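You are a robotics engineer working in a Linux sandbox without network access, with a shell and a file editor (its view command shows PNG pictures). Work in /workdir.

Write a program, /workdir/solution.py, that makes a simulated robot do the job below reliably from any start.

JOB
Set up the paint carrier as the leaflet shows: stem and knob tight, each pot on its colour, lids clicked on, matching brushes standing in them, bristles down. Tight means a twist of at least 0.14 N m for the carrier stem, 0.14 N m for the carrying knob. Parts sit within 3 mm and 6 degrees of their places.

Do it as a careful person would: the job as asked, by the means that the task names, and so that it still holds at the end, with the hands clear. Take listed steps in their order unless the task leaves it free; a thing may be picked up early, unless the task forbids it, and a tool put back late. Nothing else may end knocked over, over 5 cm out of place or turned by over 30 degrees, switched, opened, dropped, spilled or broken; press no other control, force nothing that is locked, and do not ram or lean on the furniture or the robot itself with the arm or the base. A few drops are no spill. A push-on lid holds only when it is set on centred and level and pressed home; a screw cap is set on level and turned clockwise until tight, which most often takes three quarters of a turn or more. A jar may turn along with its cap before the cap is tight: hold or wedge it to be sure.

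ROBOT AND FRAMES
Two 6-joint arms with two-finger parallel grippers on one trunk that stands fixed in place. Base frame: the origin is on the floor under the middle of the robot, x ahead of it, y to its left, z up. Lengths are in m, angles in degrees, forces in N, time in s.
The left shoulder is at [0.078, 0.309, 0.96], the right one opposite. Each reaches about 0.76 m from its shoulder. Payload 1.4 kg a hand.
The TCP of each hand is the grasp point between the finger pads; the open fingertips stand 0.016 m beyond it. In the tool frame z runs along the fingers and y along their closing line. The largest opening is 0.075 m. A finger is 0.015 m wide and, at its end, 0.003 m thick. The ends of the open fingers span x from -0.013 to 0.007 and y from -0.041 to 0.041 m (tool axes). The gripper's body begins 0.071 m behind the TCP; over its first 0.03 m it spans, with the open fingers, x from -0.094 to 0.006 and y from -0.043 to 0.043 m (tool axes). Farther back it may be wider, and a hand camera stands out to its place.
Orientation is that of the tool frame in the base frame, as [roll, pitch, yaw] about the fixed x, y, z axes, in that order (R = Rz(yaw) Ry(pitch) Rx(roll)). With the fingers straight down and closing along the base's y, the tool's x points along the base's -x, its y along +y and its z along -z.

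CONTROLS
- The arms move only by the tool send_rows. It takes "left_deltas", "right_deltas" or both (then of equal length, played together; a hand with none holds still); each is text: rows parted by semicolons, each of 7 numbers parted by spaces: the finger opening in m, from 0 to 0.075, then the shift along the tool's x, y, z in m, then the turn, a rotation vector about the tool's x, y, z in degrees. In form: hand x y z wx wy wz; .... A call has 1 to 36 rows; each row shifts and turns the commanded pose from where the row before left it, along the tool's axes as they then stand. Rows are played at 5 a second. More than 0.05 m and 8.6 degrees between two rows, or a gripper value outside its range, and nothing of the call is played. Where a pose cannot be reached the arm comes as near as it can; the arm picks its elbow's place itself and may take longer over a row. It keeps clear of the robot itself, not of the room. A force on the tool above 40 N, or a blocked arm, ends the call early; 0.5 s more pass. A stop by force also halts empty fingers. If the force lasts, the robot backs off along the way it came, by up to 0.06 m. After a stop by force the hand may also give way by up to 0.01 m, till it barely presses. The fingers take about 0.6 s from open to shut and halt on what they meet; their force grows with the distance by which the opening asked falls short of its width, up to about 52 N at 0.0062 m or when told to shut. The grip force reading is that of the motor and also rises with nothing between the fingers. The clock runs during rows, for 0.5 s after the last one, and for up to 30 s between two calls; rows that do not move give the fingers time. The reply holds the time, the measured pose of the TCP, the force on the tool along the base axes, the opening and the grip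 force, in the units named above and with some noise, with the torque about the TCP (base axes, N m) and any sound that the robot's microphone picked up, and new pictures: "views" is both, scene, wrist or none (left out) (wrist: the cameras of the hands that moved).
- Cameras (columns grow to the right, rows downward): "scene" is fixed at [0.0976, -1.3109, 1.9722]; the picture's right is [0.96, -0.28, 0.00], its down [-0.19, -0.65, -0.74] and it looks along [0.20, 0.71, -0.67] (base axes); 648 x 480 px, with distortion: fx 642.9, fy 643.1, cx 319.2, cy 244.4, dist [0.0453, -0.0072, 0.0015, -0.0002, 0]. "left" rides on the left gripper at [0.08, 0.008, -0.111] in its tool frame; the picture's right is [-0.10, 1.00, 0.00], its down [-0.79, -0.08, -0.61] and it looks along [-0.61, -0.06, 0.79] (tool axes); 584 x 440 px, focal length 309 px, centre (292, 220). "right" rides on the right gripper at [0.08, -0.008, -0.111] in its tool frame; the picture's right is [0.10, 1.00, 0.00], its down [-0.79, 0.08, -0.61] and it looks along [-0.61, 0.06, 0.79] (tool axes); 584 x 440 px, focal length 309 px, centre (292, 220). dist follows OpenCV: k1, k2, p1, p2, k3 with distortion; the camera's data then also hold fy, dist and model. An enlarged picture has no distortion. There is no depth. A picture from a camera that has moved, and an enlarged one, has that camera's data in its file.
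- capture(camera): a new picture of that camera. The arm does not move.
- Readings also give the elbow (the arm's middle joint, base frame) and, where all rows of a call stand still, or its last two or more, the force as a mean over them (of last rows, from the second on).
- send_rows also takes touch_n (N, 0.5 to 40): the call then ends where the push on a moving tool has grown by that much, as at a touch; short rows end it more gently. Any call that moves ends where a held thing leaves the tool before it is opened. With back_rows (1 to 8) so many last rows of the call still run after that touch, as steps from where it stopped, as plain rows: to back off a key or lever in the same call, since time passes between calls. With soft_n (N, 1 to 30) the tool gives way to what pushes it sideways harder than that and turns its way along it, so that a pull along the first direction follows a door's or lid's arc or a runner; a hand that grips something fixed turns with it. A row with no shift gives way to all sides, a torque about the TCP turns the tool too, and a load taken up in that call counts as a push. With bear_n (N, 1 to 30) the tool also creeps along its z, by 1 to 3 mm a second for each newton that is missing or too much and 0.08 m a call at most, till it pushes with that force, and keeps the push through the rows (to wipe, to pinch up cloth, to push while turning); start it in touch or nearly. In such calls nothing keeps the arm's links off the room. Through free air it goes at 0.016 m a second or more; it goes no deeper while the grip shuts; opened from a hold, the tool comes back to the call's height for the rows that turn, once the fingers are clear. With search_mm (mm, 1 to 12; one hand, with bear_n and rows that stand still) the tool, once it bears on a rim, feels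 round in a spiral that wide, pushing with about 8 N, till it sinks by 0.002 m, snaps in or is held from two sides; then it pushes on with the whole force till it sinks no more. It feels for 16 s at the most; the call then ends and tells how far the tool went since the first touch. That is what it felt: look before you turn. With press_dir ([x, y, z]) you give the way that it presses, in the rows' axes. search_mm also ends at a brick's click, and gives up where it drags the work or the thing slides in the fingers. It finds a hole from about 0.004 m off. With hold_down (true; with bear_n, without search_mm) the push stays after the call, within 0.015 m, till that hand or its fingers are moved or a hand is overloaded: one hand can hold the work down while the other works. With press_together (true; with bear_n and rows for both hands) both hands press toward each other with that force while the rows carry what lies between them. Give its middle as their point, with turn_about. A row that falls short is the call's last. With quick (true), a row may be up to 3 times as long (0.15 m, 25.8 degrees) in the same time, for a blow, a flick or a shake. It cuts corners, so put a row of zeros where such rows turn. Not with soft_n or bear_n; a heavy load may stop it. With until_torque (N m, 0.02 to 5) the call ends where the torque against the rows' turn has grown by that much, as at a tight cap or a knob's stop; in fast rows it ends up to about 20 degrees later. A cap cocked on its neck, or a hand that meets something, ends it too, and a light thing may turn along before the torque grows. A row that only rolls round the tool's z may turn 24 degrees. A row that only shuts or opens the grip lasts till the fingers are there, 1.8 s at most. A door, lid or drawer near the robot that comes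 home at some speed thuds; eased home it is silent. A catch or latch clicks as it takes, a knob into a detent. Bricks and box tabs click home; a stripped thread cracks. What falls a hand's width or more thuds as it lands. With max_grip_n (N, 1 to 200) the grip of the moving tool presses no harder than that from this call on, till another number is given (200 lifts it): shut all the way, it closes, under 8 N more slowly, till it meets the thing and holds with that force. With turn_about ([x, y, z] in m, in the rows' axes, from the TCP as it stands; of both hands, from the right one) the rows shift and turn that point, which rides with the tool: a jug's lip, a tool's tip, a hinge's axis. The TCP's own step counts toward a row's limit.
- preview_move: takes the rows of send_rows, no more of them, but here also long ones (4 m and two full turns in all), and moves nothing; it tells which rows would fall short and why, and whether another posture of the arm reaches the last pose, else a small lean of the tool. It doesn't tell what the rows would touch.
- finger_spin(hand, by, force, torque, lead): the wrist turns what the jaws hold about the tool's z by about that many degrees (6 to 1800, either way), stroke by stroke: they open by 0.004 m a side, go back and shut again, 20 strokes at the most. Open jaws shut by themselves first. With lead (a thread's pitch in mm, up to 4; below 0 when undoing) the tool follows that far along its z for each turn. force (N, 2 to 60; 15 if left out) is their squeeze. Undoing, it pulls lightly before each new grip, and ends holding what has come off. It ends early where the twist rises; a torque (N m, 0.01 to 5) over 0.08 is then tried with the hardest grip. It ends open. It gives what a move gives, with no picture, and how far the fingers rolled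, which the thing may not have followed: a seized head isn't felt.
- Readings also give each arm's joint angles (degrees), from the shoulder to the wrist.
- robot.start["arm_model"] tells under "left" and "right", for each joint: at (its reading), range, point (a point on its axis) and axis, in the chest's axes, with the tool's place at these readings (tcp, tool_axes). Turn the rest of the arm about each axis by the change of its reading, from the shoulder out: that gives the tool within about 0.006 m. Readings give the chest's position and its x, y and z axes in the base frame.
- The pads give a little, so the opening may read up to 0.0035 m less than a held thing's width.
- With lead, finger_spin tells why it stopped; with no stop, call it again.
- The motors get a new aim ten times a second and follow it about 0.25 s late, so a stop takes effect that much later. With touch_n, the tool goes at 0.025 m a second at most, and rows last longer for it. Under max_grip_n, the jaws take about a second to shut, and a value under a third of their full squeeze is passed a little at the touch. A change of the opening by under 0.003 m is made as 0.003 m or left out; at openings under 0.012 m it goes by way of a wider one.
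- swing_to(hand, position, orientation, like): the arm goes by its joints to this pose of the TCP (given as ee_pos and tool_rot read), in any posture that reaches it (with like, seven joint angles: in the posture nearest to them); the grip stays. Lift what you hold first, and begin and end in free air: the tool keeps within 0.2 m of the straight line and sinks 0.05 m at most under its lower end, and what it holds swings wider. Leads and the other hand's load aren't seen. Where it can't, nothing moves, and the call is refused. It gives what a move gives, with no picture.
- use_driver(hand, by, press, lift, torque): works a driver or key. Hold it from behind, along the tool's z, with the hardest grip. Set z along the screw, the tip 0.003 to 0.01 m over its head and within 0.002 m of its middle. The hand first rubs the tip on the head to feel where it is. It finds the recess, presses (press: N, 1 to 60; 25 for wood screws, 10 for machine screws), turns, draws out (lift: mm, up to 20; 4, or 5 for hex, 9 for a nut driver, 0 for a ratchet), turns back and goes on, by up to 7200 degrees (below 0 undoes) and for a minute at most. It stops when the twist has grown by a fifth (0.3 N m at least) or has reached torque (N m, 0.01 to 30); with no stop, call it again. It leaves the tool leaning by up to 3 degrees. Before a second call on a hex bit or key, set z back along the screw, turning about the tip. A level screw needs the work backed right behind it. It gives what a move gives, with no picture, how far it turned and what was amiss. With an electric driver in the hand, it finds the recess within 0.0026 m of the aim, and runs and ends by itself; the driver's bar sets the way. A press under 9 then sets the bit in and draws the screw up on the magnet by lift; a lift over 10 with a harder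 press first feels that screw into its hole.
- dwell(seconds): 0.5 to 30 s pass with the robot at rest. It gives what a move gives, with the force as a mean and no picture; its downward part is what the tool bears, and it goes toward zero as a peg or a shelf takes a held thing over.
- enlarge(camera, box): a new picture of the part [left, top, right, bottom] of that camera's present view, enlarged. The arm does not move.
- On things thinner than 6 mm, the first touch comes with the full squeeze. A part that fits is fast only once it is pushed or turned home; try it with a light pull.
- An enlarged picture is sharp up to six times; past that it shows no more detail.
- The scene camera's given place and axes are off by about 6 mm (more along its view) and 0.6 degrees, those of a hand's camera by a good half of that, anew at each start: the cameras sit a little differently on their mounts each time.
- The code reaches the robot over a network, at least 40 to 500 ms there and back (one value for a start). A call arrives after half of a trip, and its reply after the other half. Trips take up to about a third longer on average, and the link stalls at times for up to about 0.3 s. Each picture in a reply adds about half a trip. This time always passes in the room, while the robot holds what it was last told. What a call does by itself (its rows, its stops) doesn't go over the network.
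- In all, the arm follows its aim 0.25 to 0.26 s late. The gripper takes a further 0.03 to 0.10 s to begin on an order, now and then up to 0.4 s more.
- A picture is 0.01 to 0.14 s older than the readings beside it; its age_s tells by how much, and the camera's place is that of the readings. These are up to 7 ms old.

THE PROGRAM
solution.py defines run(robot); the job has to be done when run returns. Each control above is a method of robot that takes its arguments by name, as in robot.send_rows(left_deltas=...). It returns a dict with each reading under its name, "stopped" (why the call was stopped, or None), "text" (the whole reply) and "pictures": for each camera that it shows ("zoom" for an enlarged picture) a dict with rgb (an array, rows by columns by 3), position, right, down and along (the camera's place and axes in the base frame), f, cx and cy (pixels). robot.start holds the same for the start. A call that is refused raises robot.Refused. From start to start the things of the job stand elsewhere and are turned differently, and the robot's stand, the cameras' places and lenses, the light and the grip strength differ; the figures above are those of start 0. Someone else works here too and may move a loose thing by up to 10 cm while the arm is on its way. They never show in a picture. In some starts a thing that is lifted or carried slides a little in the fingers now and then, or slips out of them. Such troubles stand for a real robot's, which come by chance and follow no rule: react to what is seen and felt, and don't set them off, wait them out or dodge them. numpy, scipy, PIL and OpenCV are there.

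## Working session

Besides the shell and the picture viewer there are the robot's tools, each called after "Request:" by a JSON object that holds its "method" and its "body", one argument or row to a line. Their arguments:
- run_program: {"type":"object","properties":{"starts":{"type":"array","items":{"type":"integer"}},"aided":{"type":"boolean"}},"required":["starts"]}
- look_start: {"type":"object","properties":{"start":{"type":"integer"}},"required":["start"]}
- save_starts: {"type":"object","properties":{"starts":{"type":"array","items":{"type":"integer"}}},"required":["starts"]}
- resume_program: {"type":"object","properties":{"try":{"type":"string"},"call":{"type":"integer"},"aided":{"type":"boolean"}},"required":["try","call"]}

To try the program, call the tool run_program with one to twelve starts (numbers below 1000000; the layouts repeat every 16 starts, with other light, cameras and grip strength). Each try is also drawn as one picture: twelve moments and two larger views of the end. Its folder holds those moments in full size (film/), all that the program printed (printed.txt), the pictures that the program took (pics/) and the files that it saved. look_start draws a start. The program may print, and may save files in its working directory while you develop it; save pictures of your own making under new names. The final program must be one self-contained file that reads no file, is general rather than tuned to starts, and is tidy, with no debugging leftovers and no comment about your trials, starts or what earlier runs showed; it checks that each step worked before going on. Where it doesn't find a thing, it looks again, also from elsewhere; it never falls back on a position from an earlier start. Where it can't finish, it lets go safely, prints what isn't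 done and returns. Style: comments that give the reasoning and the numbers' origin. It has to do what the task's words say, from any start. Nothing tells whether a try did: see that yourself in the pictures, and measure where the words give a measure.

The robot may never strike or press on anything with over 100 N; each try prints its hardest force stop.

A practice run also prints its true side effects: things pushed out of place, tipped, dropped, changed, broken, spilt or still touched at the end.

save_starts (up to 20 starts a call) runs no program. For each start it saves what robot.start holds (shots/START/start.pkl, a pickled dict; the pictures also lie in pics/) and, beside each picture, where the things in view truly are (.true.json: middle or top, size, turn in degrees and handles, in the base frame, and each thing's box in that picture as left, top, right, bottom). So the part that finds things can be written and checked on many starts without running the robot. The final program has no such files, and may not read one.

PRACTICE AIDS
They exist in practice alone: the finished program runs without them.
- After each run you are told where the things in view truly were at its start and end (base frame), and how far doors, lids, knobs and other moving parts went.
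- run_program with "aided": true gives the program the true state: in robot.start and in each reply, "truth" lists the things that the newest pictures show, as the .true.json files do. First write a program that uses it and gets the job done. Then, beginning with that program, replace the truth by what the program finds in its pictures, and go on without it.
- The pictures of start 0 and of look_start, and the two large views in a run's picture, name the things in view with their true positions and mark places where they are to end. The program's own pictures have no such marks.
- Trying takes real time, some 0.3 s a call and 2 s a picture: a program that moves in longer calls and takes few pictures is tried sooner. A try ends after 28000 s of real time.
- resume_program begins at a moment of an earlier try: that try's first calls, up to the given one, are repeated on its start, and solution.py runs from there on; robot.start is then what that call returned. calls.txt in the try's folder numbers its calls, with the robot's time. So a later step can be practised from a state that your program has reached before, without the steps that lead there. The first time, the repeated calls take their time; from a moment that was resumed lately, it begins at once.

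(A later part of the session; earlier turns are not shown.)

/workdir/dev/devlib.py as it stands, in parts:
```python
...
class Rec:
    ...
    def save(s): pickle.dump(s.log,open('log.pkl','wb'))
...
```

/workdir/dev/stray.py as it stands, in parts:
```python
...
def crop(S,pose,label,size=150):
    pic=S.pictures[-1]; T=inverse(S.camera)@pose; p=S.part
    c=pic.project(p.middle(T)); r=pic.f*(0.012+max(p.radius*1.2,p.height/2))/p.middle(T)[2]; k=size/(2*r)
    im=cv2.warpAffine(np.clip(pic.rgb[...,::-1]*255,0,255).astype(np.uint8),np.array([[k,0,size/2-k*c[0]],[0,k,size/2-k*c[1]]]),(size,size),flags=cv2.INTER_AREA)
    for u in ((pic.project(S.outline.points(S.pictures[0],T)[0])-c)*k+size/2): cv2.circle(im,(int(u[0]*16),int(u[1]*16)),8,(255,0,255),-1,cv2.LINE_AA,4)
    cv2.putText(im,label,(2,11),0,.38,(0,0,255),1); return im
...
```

Request:
{"method": "run_program", "body": {
  "starts": [2000,2001,2002,2003,2004,2005,2006,2007,2008,2009,2010,2011]
}}

```text
start 2000: the program ran to its end; ended at 1516 s after 868 calls; force stops 0; side effects: none; picture: runs/056_start2000/film.png
truly, at the start (base frame, m): carrier base middle [0.454, -0.054, 0.761], turned -156.0 degrees; red pot middle [0.629, 0.322, 0.771], turned 7.0 degrees; red stubby brush middle [0.547, -0.308, 0.756], turned -91.0 degrees; yellow pot middle [0.494, 0.157, 0.771], turned -90.0 degrees; yellow stubby brush middle [0.545, -0.404, 0.756], turned -91.0 degrees; green pot middle [0.599, 0.243, 0.771], turned -90.0 degrees; green stubby brush middle [0.547, -0.26, 0.756], turned -91.0 degrees; blue pot middle [0.494, 0.329, 0.771], turned -90.0 degrees; blue stubby brush middle [0.546, -0.356, 0.756], turned -91.0 degrees; purple pot middle [0.599, 0.157, 0.771],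 turned -90.0 degrees; purple stubby brush middle [0.544, -0.452, 0.756], turned -91.0 degrees; funnel lid middle [0.389, 0.329, 0.752], turned 90.0 degrees; funnel lid middle [0.389, 0.243, 0.752], turned 90.0 degrees; funnel lid middle [0.389, 0.157, 0.752], turned 90.0 degrees; funnel lid middle [0.386, -0.267, 0.752], turned 89.0 degrees; funnel lid middle [0.425, -0.367, 0.752], turned -161.0 degrees
truly, at the end (base frame, m): carrier base middle [0.451, -0.052, 0.761], turned -130.0 degrees; red pot middle [0.398, -0.009, 0.779], turned -38.0 degrees; red stubby brush middle [0.399, -0.009, 0.824], turned 101.0 degrees; yellow pot middle [0.394, -0.088, 0.779], turned -158.0 degrees; yellow stubby brush middle [0.394, -0.088, 0.824], turned 101.0 degrees; green pot middle [0.468, -0.118, 0.779], turned 8.0 degrees; green stubby brush middle [0.467, -0.118, 0.824], turned -169.0 degrees; blue pot middle [0.519, -0.056, 0.779], turned -140.0 degrees; blue stubby brush middle [0.519, -0.056, 0.824], turned -39.0 degrees; purple pot middle [0.476, 0.011, 0.779], turned -145.0 degrees; purple stubby brush middle [0.476, 0.01, 0.824], turned -39.0 degrees; funnel lid middle [0.394, -0.088, 0.801], turned -102.0 degrees; funnel lid middle [0.468, -0.118, 0.801], turned -160.0 degrees; funnel lid middle [0.398, -0.009, 0.801], turned -14.0 degrees; funnel lid middle [0.476, 0.011, 0.801], turned -151.0 degrees; funnel lid middle [0.519, -0.056, 0.801], turned 33.0 degrees
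The carrier is set up.

start 2001: the program ran to its end; ended at 1613 s after 932 calls; force stops 0; side effects: none; picture: runs/056_start2001/film.png
truly, at the start (base frame, m): carrier base middle [0.414, -0.109, 0.761], turned 129.0 degrees; red pot middle [0.56, 0.34, 0.771], turned 179.0 degrees; red stubby brush middle [0.501, -0.362, 0.756], turned -90.0 degrees; yellow pot middle [0.433, 0.142, 0.771], turned -88.0 degrees; yellow stubby brush middle [0.501, -0.458, 0.756], turned -90.0 degrees; green pot middle [0.497, 0.234, 0.771], turned 29.0 degrees; green stubby brush middle [0.501, -0.314, 0.756], turned -90.0 degrees; blue pot middle [0.427, 0.314, 0.771], turned -88.0 degrees; blue stubby brush middle [0.501, -0.41, 0.756], turned -90.0 degrees; purple pot middle [0.513, 0.125, 0.771], turned -12.0 degrees; purple stubby brush middle [0.501, -0.506, 0.756], turned -90.0 degrees; funnel lid middle [0.322, 0.31, 0.752], turned 92.0 degrees; funnel lid middle [0.325, 0.224, 0.752], turned 92.0 degrees; funnel lid middle [0.328, 0.138, 0.752], turned 92.0 degrees; funnel lid middle [0.34, -0.324, 0.752], turned 90.0 degrees; funnel lid middle [0.34, -0.41, 0.752], turned 90.0 degrees
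truly, at the end (base frame, m): carrier base middle [0.412, -0.104, 0.761], turned 10.0 degrees; red pot middle [0.424, -0.171, 0.779], turned -27.0 degrees; red stubby brush middle [0.424, -0.17, 0.824], turned 141.0 degrees; yellow pot middle [0.48, -0.113, 0.779], turned 102.0 degrees; yellow stubby brush middle [0.48, -0.113, 0.824], turned -170.0 degrees; green pot middle [0.441, -0.043, 0.779], turned 141.0 degrees; green stubby brush middle [0.441, -0.044, 0.824], turned 11.0 degrees; blue pot middle [0.363, -0.058, 0.779], turned 98.0 degrees; blue stubby brush middle [0.363, -0.058, 0.824], turned 10.0 degrees; purple pot middle [0.353, -0.136, 0.779], turned -64.0 degrees; purple stubby brush middle [0.353, -0.136, 0.824], turned 152.0 degrees; funnel lid middle [0.363, -0.058, 0.801], turned 51.0 degrees; funnel lid middle [0.441, -0.043, 0.801], turned -11.0 degrees; funnel lid middle [0.353, -0.136, 0.801], turned 56.0 degrees; funnel lid middle [0.48, -0.113, 0.801], turned 119.0 degrees; funnel lid middle [0.424, -0.171, 0.801], turned 71.0 degrees
The carrier is set up.

start 2002: the program ran to its end; ended at 1486 s after 908 calls; force stops 0; side effects: none; picture: runs/056_start2002/film.png
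truly, at the start (base frame, m): carrier base middle [0.471, -0.07, 0.761], turned -83.0 degrees; red pot middle [0.545, 0.326, 0.771], turned -90.0 degrees; red stubby brush middle [0.509, -0.311, 0.756], turned -87.0 degrees; yellow pot middle [0.44, 0.154, 0.771], turned -90.0 degrees; yellow stubby brush middle [0.515, -0.407, 0.756], turned -87.0 degrees; green pot middle [0.645, 0.169, 0.767], turned -123.0 degrees; green stubby brush middle [0.506, -0.263, 0.756], turned -87.0 degrees; blue pot middle [0.44, 0.326, 0.771], turned -90.0 degrees; blue stubby brush middle [0.512, -0.359, 0.756], turned -87.0 degrees; purple pot middle [0.661, 0.259, 0.767], turned 161.0 degrees; purple stubby brush middle [0.518, -0.455, 0.756], turned -87.0 degrees; funnel lid middle [0.335, 0.326, 0.752], turned 90.0 degrees; funnel lid middle [0.335, 0.24, 0.752], turned 90.0 degrees; funnel lid middle [0.335, 0.154, 0.752], turned 90.0 degrees; funnel lid middle [0.346, -0.282, 0.752], turned 93.0 degrees; funnel lid middle [0.351, -0.368, 0.752], turned 93.0 degrees
truly, at the end (base frame, m): carrier base middle [0.468, -0.066, 0.761], turned 80.0 degrees; red pot middle [0.535, -0.078, 0.779], turned 70.0 degrees; red stubby brush middle [0.536, -0.079, 0.824], turned -169.0 degrees; yellow pot middle [0.5, -0.005, 0.779], turned 105.0 degrees; yellow stubby brush middle [0.499, -0.005, 0.824], turned 20.0 degrees; green pot middle [0.421, -0.017, 0.779], turned -45.0 degrees; green stubby brush middle [0.421, -0.017, 0.824], turned 10.0 degrees; blue pot middle [0.407, -0.095, 0.779], turned -36.0 degrees; blue stubby brush middle [0.407, -0.095, 0.824], turned 150.0 degrees; purple pot middle [0.477, -0.133, 0.779], turned -100.0 degrees; purple stubby brush middle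 [0.477, -0.132, 0.824], turned 151.0 degrees; funnel lid middle [0.477, -0.133, 0.801], turned 178.0 degrees; funnel lid middle [0.407, -0.095, 0.801], turned 34.0 degrees; funnel lid middle [0.535, -0.078, 0.801], turned -146.0 degrees; funnel lid middle [0.5, -0.005, 0.801], turned -28.0 degrees; funnel lid middle [0.421, -0.017, 0.801], turned -88.0 degrees
Setback: the lid is not seen between the fingers
The carrier is set up.

start 2003: the program ran to its end; ended at 1629 s after 901 calls; force stops 0; side effects: none; picture: runs/056_start2003/film.png
truly, at the start (base frame, m): carrier base middle [0.483, -0.004, 0.761], turned -98.0 degrees; red pot middle [0.599, 0.399, 0.771], turned -124.0 degrees; red stubby brush middle [0.565, -0.281, 0.756], turned -97.0 degrees; yellow pot middle [0.478, 0.213, 0.771], turned -87.0 degrees; yellow stubby brush middle [0.553, -0.376, 0.756], turned -97.0 degrees; green pot middle [0.704, 0.303, 0.767], turned 53.0 degrees; green stubby brush middle [0.571, -0.233, 0.756], turned -97.0 degrees; blue pot middle [0.469, 0.385, 0.771], turned -87.0 degrees; blue stubby brush middle [0.559, -0.328, 0.756], turned -97.0 degrees; purple pot middle [0.593, 0.196, 0.771], turned 79.0 degrees; purple stubby brush middle [0.547, -0.424, 0.756], turned -97.0 degrees; funnel lid middle [0.364, 0.379, 0.752], turned 93.0 degrees; funnel lid middle [0.369, 0.293, 0.752], turned 93.0 degrees; funnel lid middle [0.373, 0.208, 0.752], turned 93.0 degrees; funnel lid middle [0.41, -0.223, 0.752], turned 83.0 degrees; funnel lid middle [0.411, -0.304, 0.752], turned 65.0 degrees
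truly, at the end (base frame, m): carrier base middle [0.49, 0.01, 0.761], turned -149.0 degrees; red pot middle [0.454, 0.068, 0.779], turned 169.0 degrees; red stubby brush middle [0.454, 0.069, 0.824], turned 101.0 degrees; yellow pot middle [0.424, -0.006, 0.779], turned 73.0 degrees; yellow stubby brush middle [0.424, -0.007, 0.824], turned 92.0 degrees; green pot middle [0.484, -0.059, 0.779], turned 136.0 degrees; green stubby brush middle [0.485, -0.059, 0.824], turned 111.0 degrees; blue pot middle [0.553, -0.017, 0.779], turned -81.0 degrees; blue stubby brush middle [0.553, -0.017, 0.824], turned -180.0 degrees; purple pot middle [0.534, 0.061, 0.779], turned -38.0 degrees; purple stubby brush middle [0.535, 0.062, 0.824], turned -30.0 degrees; funnel lid middle [0.454, 0.068, 0.801], turned -115.0 degrees; funnel lid middle [0.424, -0.006, 0.801], turned 118.0 degrees; funnel lid middle [0.484, -0.059, 0.801], turned -164.0 degrees; funnel lid middle [0.553, -0.017, 0.801], turned -128.0 degrees; funnel lid middle [0.534, 0.061, 0.801], turned -75.0 degrees
The carrier is set up.

start 2004: the program ran to its end; ended at 1747 s after 1047 calls; force stops 0; side effects: none; picture: runs/056_start2004/film.png
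truly, at the start (base frame, m): carrier base middle [0.375, -0.043, 0.761], turned -179.0 degrees; red pot middle [0.448, 0.359, 0.771], turned -89.0 degrees; red stubby brush middle [0.421, -0.309, 0.756], turned -97.0 degrees; yellow pot middle [0.347, 0.185, 0.771], turned -89.0 degrees; yellow stubby brush middle [0.409, -0.404, 0.756], turned -97.0 degrees; green pot middle [0.413, 0.274, 0.771], turned 118.0 degrees; green stubby brush middle [0.426, -0.261, 0.756], turned -97.0 degrees; blue pot middle [0.343, 0.357, 0.771], turned -89.0 degrees; blue stubby brush middle [0.415, -0.356, 0.756], turned -97.0 degrees; purple pot middle [0.421, 0.19, 0.771], turned 161.0 degrees; purple stubby brush middle [0.403, -0.452, 0.756], turned -97.0 degrees; funnel lid middle [0.238, 0.354, 0.752], turned 91.0 degrees; funnel lid middle [0.24, 0.268, 0.752], turned 91.0 degrees; funnel lid middle [0.242, 0.182, 0.752], turned 91.0 degrees; funnel lid middle [0.265, -0.251, 0.752], turned 83.0 degrees; funnel lid middle [0.255, -0.337, 0.752], turned 83.0 degrees
truly, at the end (base frame, m): carrier base middle [0.369, -0.04, 0.761], turned -58.0 degrees; red pot middle [0.311, -0.076, 0.779], turned 59.0 degrees; red stubby brush middle [0.311, -0.076, 0.824], turned 62.0 degrees; yellow pot middle [0.385, -0.107, 0.779], turned -90.0 degrees; yellow stubby brush middle [0.385, -0.107, 0.824], turned -89.0 degrees; green pot middle [0.437, -0.045, 0.779], turned 88.0 degrees; green stubby brush middle [0.438, -0.045, 0.824], turned -157.0 degrees; blue pot middle [0.394, 0.022, 0.779], turned -61.0 degrees; blue stubby brush middle [0.394, 0.022, 0.824], turned 5.0 degrees; purple pot middle [0.317, 0.003, 0.779], turned -74.0 degrees; purple stubby brush middle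 [0.317, 0.003, 0.824], turned 4.0 degrees; funnel lid middle [0.311, -0.076, 0.801], turned -37.0 degrees; funnel lid middle [0.437, -0.045, 0.801], turned -159.0 degrees; funnel lid middle [0.385, -0.107, 0.801], turned -97.0 degrees; funnel lid middle [0.317, 0.003, 0.801], turned -124.0 degrees; funnel lid middle [0.394, 0.022, 0.801], turned -101.0 degrees
Setback: the blue brush is not seen standing straight in its pot
The carrier is set up.

start 2005: the program ran to its end; ended at 1726 s after 935 calls; force stops 0; side effects: none; picture: runs/056_start2005/film.png
truly, at the start (base frame, m): carrier base middle [0.467, 0.005, 0.761], turned -73.0 degrees; red pot middle [0.68, 0.429, 0.767], turned 14.0 degrees; red stubby brush middle [0.519, -0.282, 0.756], turned -96.0 degrees; yellow pot middle [0.44, 0.204, 0.771], turned -90.0 degrees; yellow stubby brush middle [0.509, -0.378, 0.756], turned -96.0 degrees; green pot middle [0.528, 0.305, 0.771], turned -178.0 degrees; green stubby brush middle [0.524, -0.234, 0.756], turned -96.0 degrees; blue pot middle [0.44, 0.376, 0.771], turned -90.0 degrees; blue stubby brush middle [0.514, -0.33, 0.756], turned -96.0 degrees; purple pot middle [0.725, 0.256, 0.767], turned -80.0 degrees; purple stubby brush middle [0.504, -0.425, 0.756], turned -96.0 degrees; funnel lid middle [0.335, 0.376, 0.752], turned 90.0 degrees; funnel lid middle [0.335, 0.29, 0.752], turned 90.0 degrees; funnel lid middle [0.335, 0.204, 0.752], turned 90.0 degrees; funnel lid middle [0.363, -0.228, 0.752], turned 84.0 degrees; funnel lid middle [0.34, -0.332, 0.752], turned -2.0 degrees
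truly, at the end (base frame, m): carrier base middle [0.469, 0.014, 0.761], turned -86.0 degrees; red pot middle [0.401, 0.01, 0.779], turned -29.0 degrees; red stubby brush middle [0.4, 0.01, 0.824], turned 146.0 degrees; yellow pot middle [0.453, -0.051, 0.779], turned -103.0 degrees; yellow stubby brush middle [0.454, -0.051, 0.824], turned 135.0 degrees; green pot middle [0.527, -0.021, 0.779], turned -42.0 degrees; green stubby brush middle [0.527, -0.02, 0.824], turned -166.0 degrees; blue pot middle [0.521, 0.059, 0.779], turned -86.0 degrees; blue stubby brush middle [0.521, 0.06, 0.824], turned 5.0 degrees; purple pot middle [0.443, 0.078, 0.779], turned -83.0 degrees; purple stubby brush middle [0.443, 0.078, 0.824], turned 4.0 degrees; funnel lid middle [0.453, -0.051, 0.801], turned 142.0 degrees; funnel lid middle [0.401, 0.01, 0.801], turned -125.0 degrees; funnel lid middle [0.443, 0.078, 0.801], turned 45.0 degrees; funnel lid middle [0.527, -0.021, 0.801], turned -144.0 degrees; funnel lid middle [0.521, 0.059, 0.801], turned 76.0 degrees
The carrier is set up.

start 2006: the program ran to its end; ended at 1951 s after 901 calls; force stops 0; side effects: none; picture: runs/056_start2006/film.png
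truly, at the start (base frame, m): carrier base middle [0.387, -0.114, 0.761], turned -161.0 degrees; red pot middle [0.545, 0.276, 0.771], turned -90.0 degrees; red stubby brush middle [0.502, -0.361, 0.756], turned -86.0 degrees; yellow pot middle [0.44, 0.104, 0.771], turned -90.0 degrees; yellow stubby brush middle [0.508, -0.457, 0.756], turned -86.0 degrees; green pot middle [0.56, 0.093, 0.771], turned -61.0 degrees; green stubby brush middle [0.498, -0.313, 0.756], turned -86.0 degrees; blue pot middle [0.44, 0.276, 0.771], turned -90.0 degrees; blue stubby brush middle [0.505, -0.409, 0.756], turned -86.0 degrees; purple pot middle [0.729, 0.158, 0.767], turned 137.0 degrees; purple stubby brush middle [0.511, -0.505, 0.756], turned -86.0 degrees; funnel lid middle [0.335, 0.276, 0.752], turned 90.0 degrees; funnel lid middle [0.335, 0.19, 0.752], turned 90.0 degrees; funnel lid middle [0.335, 0.104, 0.752], turned 90.0 degrees; funnel lid middle [0.338, -0.334, 0.752], turned 94.0 degrees; funnel lid middle [0.325, -0.443, 0.752], turned -10.0 degrees
truly, at the end (base frame, m): carrier base middle [0.384, -0.115, 0.761], turned -1.0 degrees; red pot middle [0.383, -0.184, 0.779], turned 0.0 degrees; red stubby brush middle [0.384, -0.184, 0.824], turned 130.0 degrees; yellow pot middle [0.449, -0.137, 0.779], turned -39.0 degrees; yellow stubby brush middle [0.45, -0.138, 0.824], turned -170.0 degrees; green pot middle [0.425, -0.061, 0.779], turned 87.0 degrees; green stubby brush middle [0.425, -0.062, 0.824], turned -11.0 degrees; blue pot middle [0.345, -0.06, 0.779], turned 71.0 degrees; blue stubby brush middle [0.346, -0.06, 0.824], turned -29.0 degrees; purple pot middle [0.319, -0.136, 0.779], turned 111.0 degrees; purple stubby brush middle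 [0.319, -0.135, 0.824], turned 130.0 degrees; funnel lid middle [0.425, -0.061, 0.801], turned -28.0 degrees; funnel lid middle [0.319, -0.136, 0.801], turned 36.0 degrees; funnel lid middle [0.383, -0.184, 0.801], turned -15.0 degrees; funnel lid middle [0.449, -0.137, 0.801], turned 99.0 degrees; funnel lid middle [0.345, -0.06, 0.801], turned -42.0 degrees
The carrier is set up.

start 2007: the program ran to its end; ended at 1887 s after 999 calls; force stops 0; side effects: none; picture: runs/056_start2007/film.png
truly, at the start (base frame, m): carrier base middle [0.516, -0.099, 0.761], turned 21.0 degrees; red pot middle [0.587, 0.318, 0.771], turned 61.0 degrees; red stubby brush middle [0.577, -0.362, 0.756], turned -94.0 degrees; yellow pot middle [0.487, 0.124, 0.771], turned -90.0 degrees; yellow stubby brush middle [0.571, -0.457, 0.756], turned -94.0 degrees; green pot middle [0.544, 0.213, 0.771], turned 104.0 degrees; green stubby brush middle [0.581, -0.314, 0.756], turned -94.0 degrees; blue pot middle [0.488, 0.296, 0.771], turned -90.0 degrees; blue stubby brush middle [0.574, -0.409, 0.756], turned -94.0 degrees; purple pot middle [0.703, 0.178, 0.767], turned 111.0 degrees; purple stubby brush middle [0.567, -0.505, 0.756], turned -94.0 degrees; funnel lid middle [0.383, 0.296, 0.752], turned 90.0 degrees; funnel lid middle [0.382, 0.21, 0.752], turned 90.0 degrees; funnel lid middle [0.382, 0.124, 0.752], turned 90.0 degrees; funnel lid middle [0.419, -0.312, 0.752], turned 86.0 degrees; funnel lid middle [0.463, -0.419, 0.752], turned 87.0 degrees
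truly, at the end (base frame, m): carrier base middle [0.508, -0.095, 0.761], turned -91.0 degrees; red pot middle [0.44, -0.094, 0.779], turned 61.0 degrees; red stubby brush middle [0.44, -0.094, 0.824], turned 130.0 degrees; yellow pot middle [0.487, -0.16, 0.779], turned -76.0 degrees; yellow stubby brush middle [0.488, -0.16, 0.824], turned 120.0 degrees; green pot middle [0.563, -0.136, 0.779], turned -115.0 degrees; green stubby brush middle [0.563, -0.136, 0.824], turned 180.0 degrees; blue pot middle [0.564, -0.056, 0.779], turned 132.0 degrees; blue stubby brush middle [0.563, -0.057, 0.824], turned 0.0 degrees; purple pot middle [0.489, -0.03, 0.779], turned 71.0 degrees; purple stubby brush middle [0.489, -0.031, 0.824], turned -11.0 degrees; funnel lid middle [0.563, -0.136, 0.801], turned -145.0 degrees; funnel lid middle [0.487, -0.16, 0.801], turned -161.0 degrees; funnel lid middle [0.44, -0.094, 0.801], turned 25.0 degrees; funnel lid middle [0.564, -0.056, 0.801], turned -171.0 degrees; funnel lid middle [0.489, -0.03, 0.801], turned -109.0 degrees
Setback: the lid is not seen where it was
The carrier is set up.

start 2008: the program ran to its end; ended at 1837 s after 904 calls; force stops 0; side effects: none; picture: runs/056_start2008/film.png
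truly, at the start (base frame, m): carrier base middle [0.271, -0.015, 0.761], turned 16.0 degrees; red pot middle [0.422, 0.41, 0.771], turned -86.0 degrees; red stubby brush middle [0.401, -0.262, 0.756], turned -90.0 degrees; yellow pot middle [0.329, 0.232, 0.771], turned -86.0 degrees; yellow stubby brush middle [0.401, -0.358, 0.756], turned -90.0 degrees; green pot middle [0.571, 0.265, 0.767], turned -136.0 degrees; green stubby brush middle [0.401, -0.214, 0.756], turned -90.0 degrees; blue pot middle [0.317, 0.403, 0.771], turned -86.0 degrees; blue stubby brush middle [0.401, -0.31, 0.756], turned -90.0 degrees; purple pot middle [0.553, 0.359, 0.767], turned 120.0 degrees; purple stubby brush middle [0.401, -0.406, 0.756], turned -90.0 degrees; funnel lid middle [0.213, 0.397, 0.752], turned 94.0 degrees; funnel lid middle [0.218, 0.311, 0.752], turned 94.0 degrees; funnel lid middle [0.224, 0.225, 0.752], turned 94.0 degrees; funnel lid middle [0.24, -0.224, 0.752], turned 90.0 degrees; funnel lid middle [0.23, -0.305, 0.752], turned 167.0 degrees
truly, at the end (base frame, m): carrier base middle [0.27, -0.021, 0.761], turned -121.0 degrees; red pot middle [0.212, 0.014, 0.779], turned 86.0 degrees; red stubby brush middle [0.213, 0.014, 0.824], turned 10.0 degrees; yellow pot middle [0.219, -0.065, 0.779], turned 95.0 degrees; yellow stubby brush middle [0.219, -0.067, 0.824], turned 69.0 degrees; green pot middle [0.296, -0.084, 0.779], turned 135.0 degrees; green stubby brush middle [0.296, -0.084, 0.824], turned -150.0 degrees; blue pot middle [0.338, -0.016, 0.779], turned -159.0 degrees; blue stubby brush middle [0.338, -0.016, 0.824], turned -151.0 degrees; purple pot middle [0.285, 0.045, 0.779], turned 166.0 degrees; purple stubby brush middle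 [0.285, 0.045, 0.824], turned 10.0 degrees; funnel lid middle [0.219, -0.065, 0.801], turned -59.0 degrees; funnel lid middle [0.212, 0.014, 0.801], turned -175.0 degrees; funnel lid middle [0.285, 0.045, 0.801], turned -148.0 degrees; funnel lid middle [0.338, -0.016, 0.801], turned 83.0 degrees; funnel lid middle [0.296, -0.084, 0.801], turned 104.0 degrees
Setback: the stem is not seen where it was
The carrier is set up.

start 2009: the program ran to its end; ended at 1575 s after 932 calls; force stops 0; side effects: none; picture: runs/056_start2009/film.png
truly, at the start (base frame, m): carrier base middle [0.472, 0.01, 0.761], turned -79.0 degrees; red pot middle [0.561, 0.381, 0.771], turned 160.0 degrees; red stubby brush middle [0.545, -0.255, 0.756], turned -86.0 degrees; yellow pot middle [0.478, 0.221, 0.771], turned -92.0 degrees; yellow stubby brush middle [0.553, -0.351, 0.756], turned -86.0 degrees; green pot middle [0.7, 0.312, 0.767], turned 50.0 degrees; green stubby brush middle [0.542, -0.207, 0.756], turned -86.0 degrees; blue pot middle [0.484, 0.393, 0.771], turned -92.0 degrees; blue stubby brush middle [0.549, -0.303, 0.756], turned -86.0 degrees; purple pot middle [0.56, 0.207, 0.771], turned -7.0 degrees; purple stubby brush middle [0.556, -0.399, 0.756], turned -86.0 degrees; funnel lid middle [0.379, 0.397, 0.752], turned 88.0 degrees; funnel lid middle [0.376, 0.311, 0.752], turned 88.0 degrees; funnel lid middle [0.373, 0.225, 0.752], turned 88.0 degrees; funnel lid middle [0.382, -0.229, 0.752], turned 94.0 degrees; funnel lid middle [0.364, -0.32, 0.752], turned -53.0 degrees
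truly, at the end (base frame, m): carrier base middle [0.469, 0.014, 0.761], turned -138.0 degrees; red pot middle [0.423, 0.065, 0.779], turned 51.0 degrees; red stubby brush middle [0.424, 0.065, 0.824], turned 94.0 degrees; yellow pot middle [0.407, -0.014, 0.779], turned 123.0 degrees; yellow stubby brush middle [0.408, -0.014, 0.824], turned 82.0 degrees; green pot middle [0.477, -0.053, 0.779], turned 94.0 degrees; green stubby brush middle [0.477, -0.053, 0.824], turned -170.0 degrees; blue pot middle [0.536, 0.001, 0.779], turned -140.0 degrees; blue stubby brush middle [0.536, 0.001, 0.824], turned -28.0 degrees; purple pot middle [0.502, 0.074, 0.779], turned -109.0 degrees; purple stubby brush middle [0.502, 0.074, 0.824], turned -38.0 degrees; funnel lid middle [0.407, -0.014, 0.801], turned 102.0 degrees; funnel lid middle [0.423, 0.065, 0.801], turned -172.0 degrees; funnel lid middle [0.502, 0.074, 0.801], turned -15.0 degrees; funnel lid middle [0.477, -0.053, 0.801], turned 179.0 degrees; funnel lid middle [0.536, 0.001, 0.801], turned 121.0 degrees
The carrier is set up.

start 2010: the program ran to its end; ended at 1552 s after 968 calls; force stops 0; side effects: none; picture: runs/056_start2010/film.png
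truly, at the start (base frame, m): carrier base middle [0.489, -0.061, 0.761], turned -176.0 degrees; red pot middle [0.599, 0.336, 0.771], turned -90.0 degrees; red stubby brush middle [0.564, -0.318, 0.756], turned -98.0 degrees; yellow pot middle [0.494, 0.165, 0.771], turned -90.0 degrees; yellow stubby brush middle [0.551, -0.413, 0.756], turned -98.0 degrees; green pot middle [0.554, 0.257, 0.771], turned 24.0 degrees; green stubby brush middle [0.571, -0.271, 0.756], turned -98.0 degrees; blue pot middle [0.494, 0.337, 0.771], turned -90.0 degrees; blue stubby brush middle [0.558, -0.366, 0.756], turned -98.0 degrees; purple pot middle [0.609, 0.179, 0.771], turned -78.0 degrees; purple stubby brush middle [0.545, -0.461, 0.756], turned -98.0 degrees; funnel lid middle [0.389, 0.337, 0.752], turned 90.0 degrees; funnel lid middle [0.389, 0.251, 0.752], turned 90.0 degrees; funnel lid middle [0.389, 0.165, 0.752], turned 90.0 degrees; funnel lid middle [0.41, -0.259, 0.752], turned 82.0 degrees; funnel lid middle [0.376, -0.345, 0.752], turned 96.0 degrees
truly, at the end (base frame, m): carrier base middle [0.485, -0.054, 0.761], turned -130.0 degrees; red pot middle [0.433, -0.01, 0.779], turned -132.0 degrees; red stubby brush middle [0.434, -0.01, 0.824], turned 121.0 degrees; yellow pot middle [0.427, -0.089, 0.779], turned -38.0 degrees; yellow stubby brush middle [0.427, -0.089, 0.824], turned 110.0 degrees; green pot middle [0.501, -0.12, 0.779], turned 84.0 degrees; green stubby brush middle [0.501, -0.12, 0.824], turned -170.0 degrees; blue pot middle [0.553, -0.059, 0.779], turned -54.0 degrees; blue stubby brush middle [0.553, -0.06, 0.824], turned -20.0 degrees; purple pot middle [0.511, 0.009, 0.779], turned -177.0 degrees; purple stubby brush middle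 [0.511, 0.009, 0.824], turned -30.0 degrees; funnel lid middle [0.511, 0.009, 0.801], turned -33.0 degrees; funnel lid middle [0.553, -0.059, 0.801], turned -70.0 degrees; funnel lid middle [0.501, -0.12, 0.801], turned -30.0 degrees; funnel lid middle [0.427, -0.089, 0.801], turned -41.0 degrees; funnel lid middle [0.433, -0.01, 0.801], turned 60.0 degrees
The carrier is set up.

start 2011: the program ran to its end; ended at 1609 s after 987 calls; force stops 0; side effects: none; picture: runs/056_start2011/film.png
truly, at the start (base frame, m): carrier base middle [0.498, -0.008, 0.761], turned -105.0 degrees; red pot middle [0.558, 0.402, 0.771], turned 105.0 degrees; red stubby brush middle [0.554, -0.254, 0.756], turned -88.0 degrees; yellow pot middle [0.493, 0.231, 0.771], turned -89.0 degrees; yellow stubby brush middle [0.557, -0.35, 0.756], turned -88.0 degrees; green pot middle [0.562, 0.286, 0.771], turned -159.0 degrees; green stubby brush middle [0.552, -0.206, 0.756], turned -88.0 degrees; blue pot middle [0.489, 0.403, 0.771], turned -89.0 degrees; blue stubby brush middle [0.555, -0.302, 0.756], turned -88.0 degrees; purple pot middle [0.566, 0.21, 0.771], turned 14.0 degrees; purple stubby brush middle [0.559, -0.398, 0.756], turned -88.0 degrees; funnel lid middle [0.384, 0.4, 0.752], turned 91.0 degrees; funnel lid middle [0.386, 0.314, 0.752], turned 91.0 degrees; funnel lid middle [0.388, 0.229, 0.752], turned 91.0 degrees; funnel lid middle [0.391, -0.222, 0.752], turned 92.0 degrees; funnel lid middle [0.395, -0.308, 0.752], turned 92.0 degrees
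truly, at the end (base frame, m): carrier base middle [0.502, 0.011, 0.761], turned 163.0 degrees; red pot middle [0.521, 0.076, 0.779], turned -11.0 degrees; red stubby brush middle [0.521, 0.076, 0.824], turned 24.0 degrees; yellow pot middle [0.445, 0.05, 0.779], turned 52.0 degrees; yellow stubby brush middle [0.445, 0.049, 0.824], turned 15.0 degrees; green pot middle [0.448, -0.03, 0.779], turned -127.0 degrees; green stubby brush middle [0.448, -0.03, 0.824], turned -167.0 degrees; blue pot middle [0.524, -0.054, 0.779], turned 167.0 degrees; blue stubby brush middle [0.525, -0.053, 0.824], turned -177.0 degrees; purple pot middle [0.57, 0.013, 0.779], turned 11.0 degrees; purple stubby brush middle [0.57, 0.013, 0.824], turned -106.0 degrees; funnel lid middle [0.448, -0.03, 0.801], turned 114.0 degrees; funnel lid middle [0.445, 0.05, 0.801], turned 55.0 degrees; funnel lid middle [0.57, 0.013, 0.801], turned 178.0 degrees; funnel lid middle [0.521, 0.076, 0.801], turned -24.0 degrees; funnel lid middle [0.524, -0.054, 0.801], turned -153.0 degrees
The carrier is set up.
```

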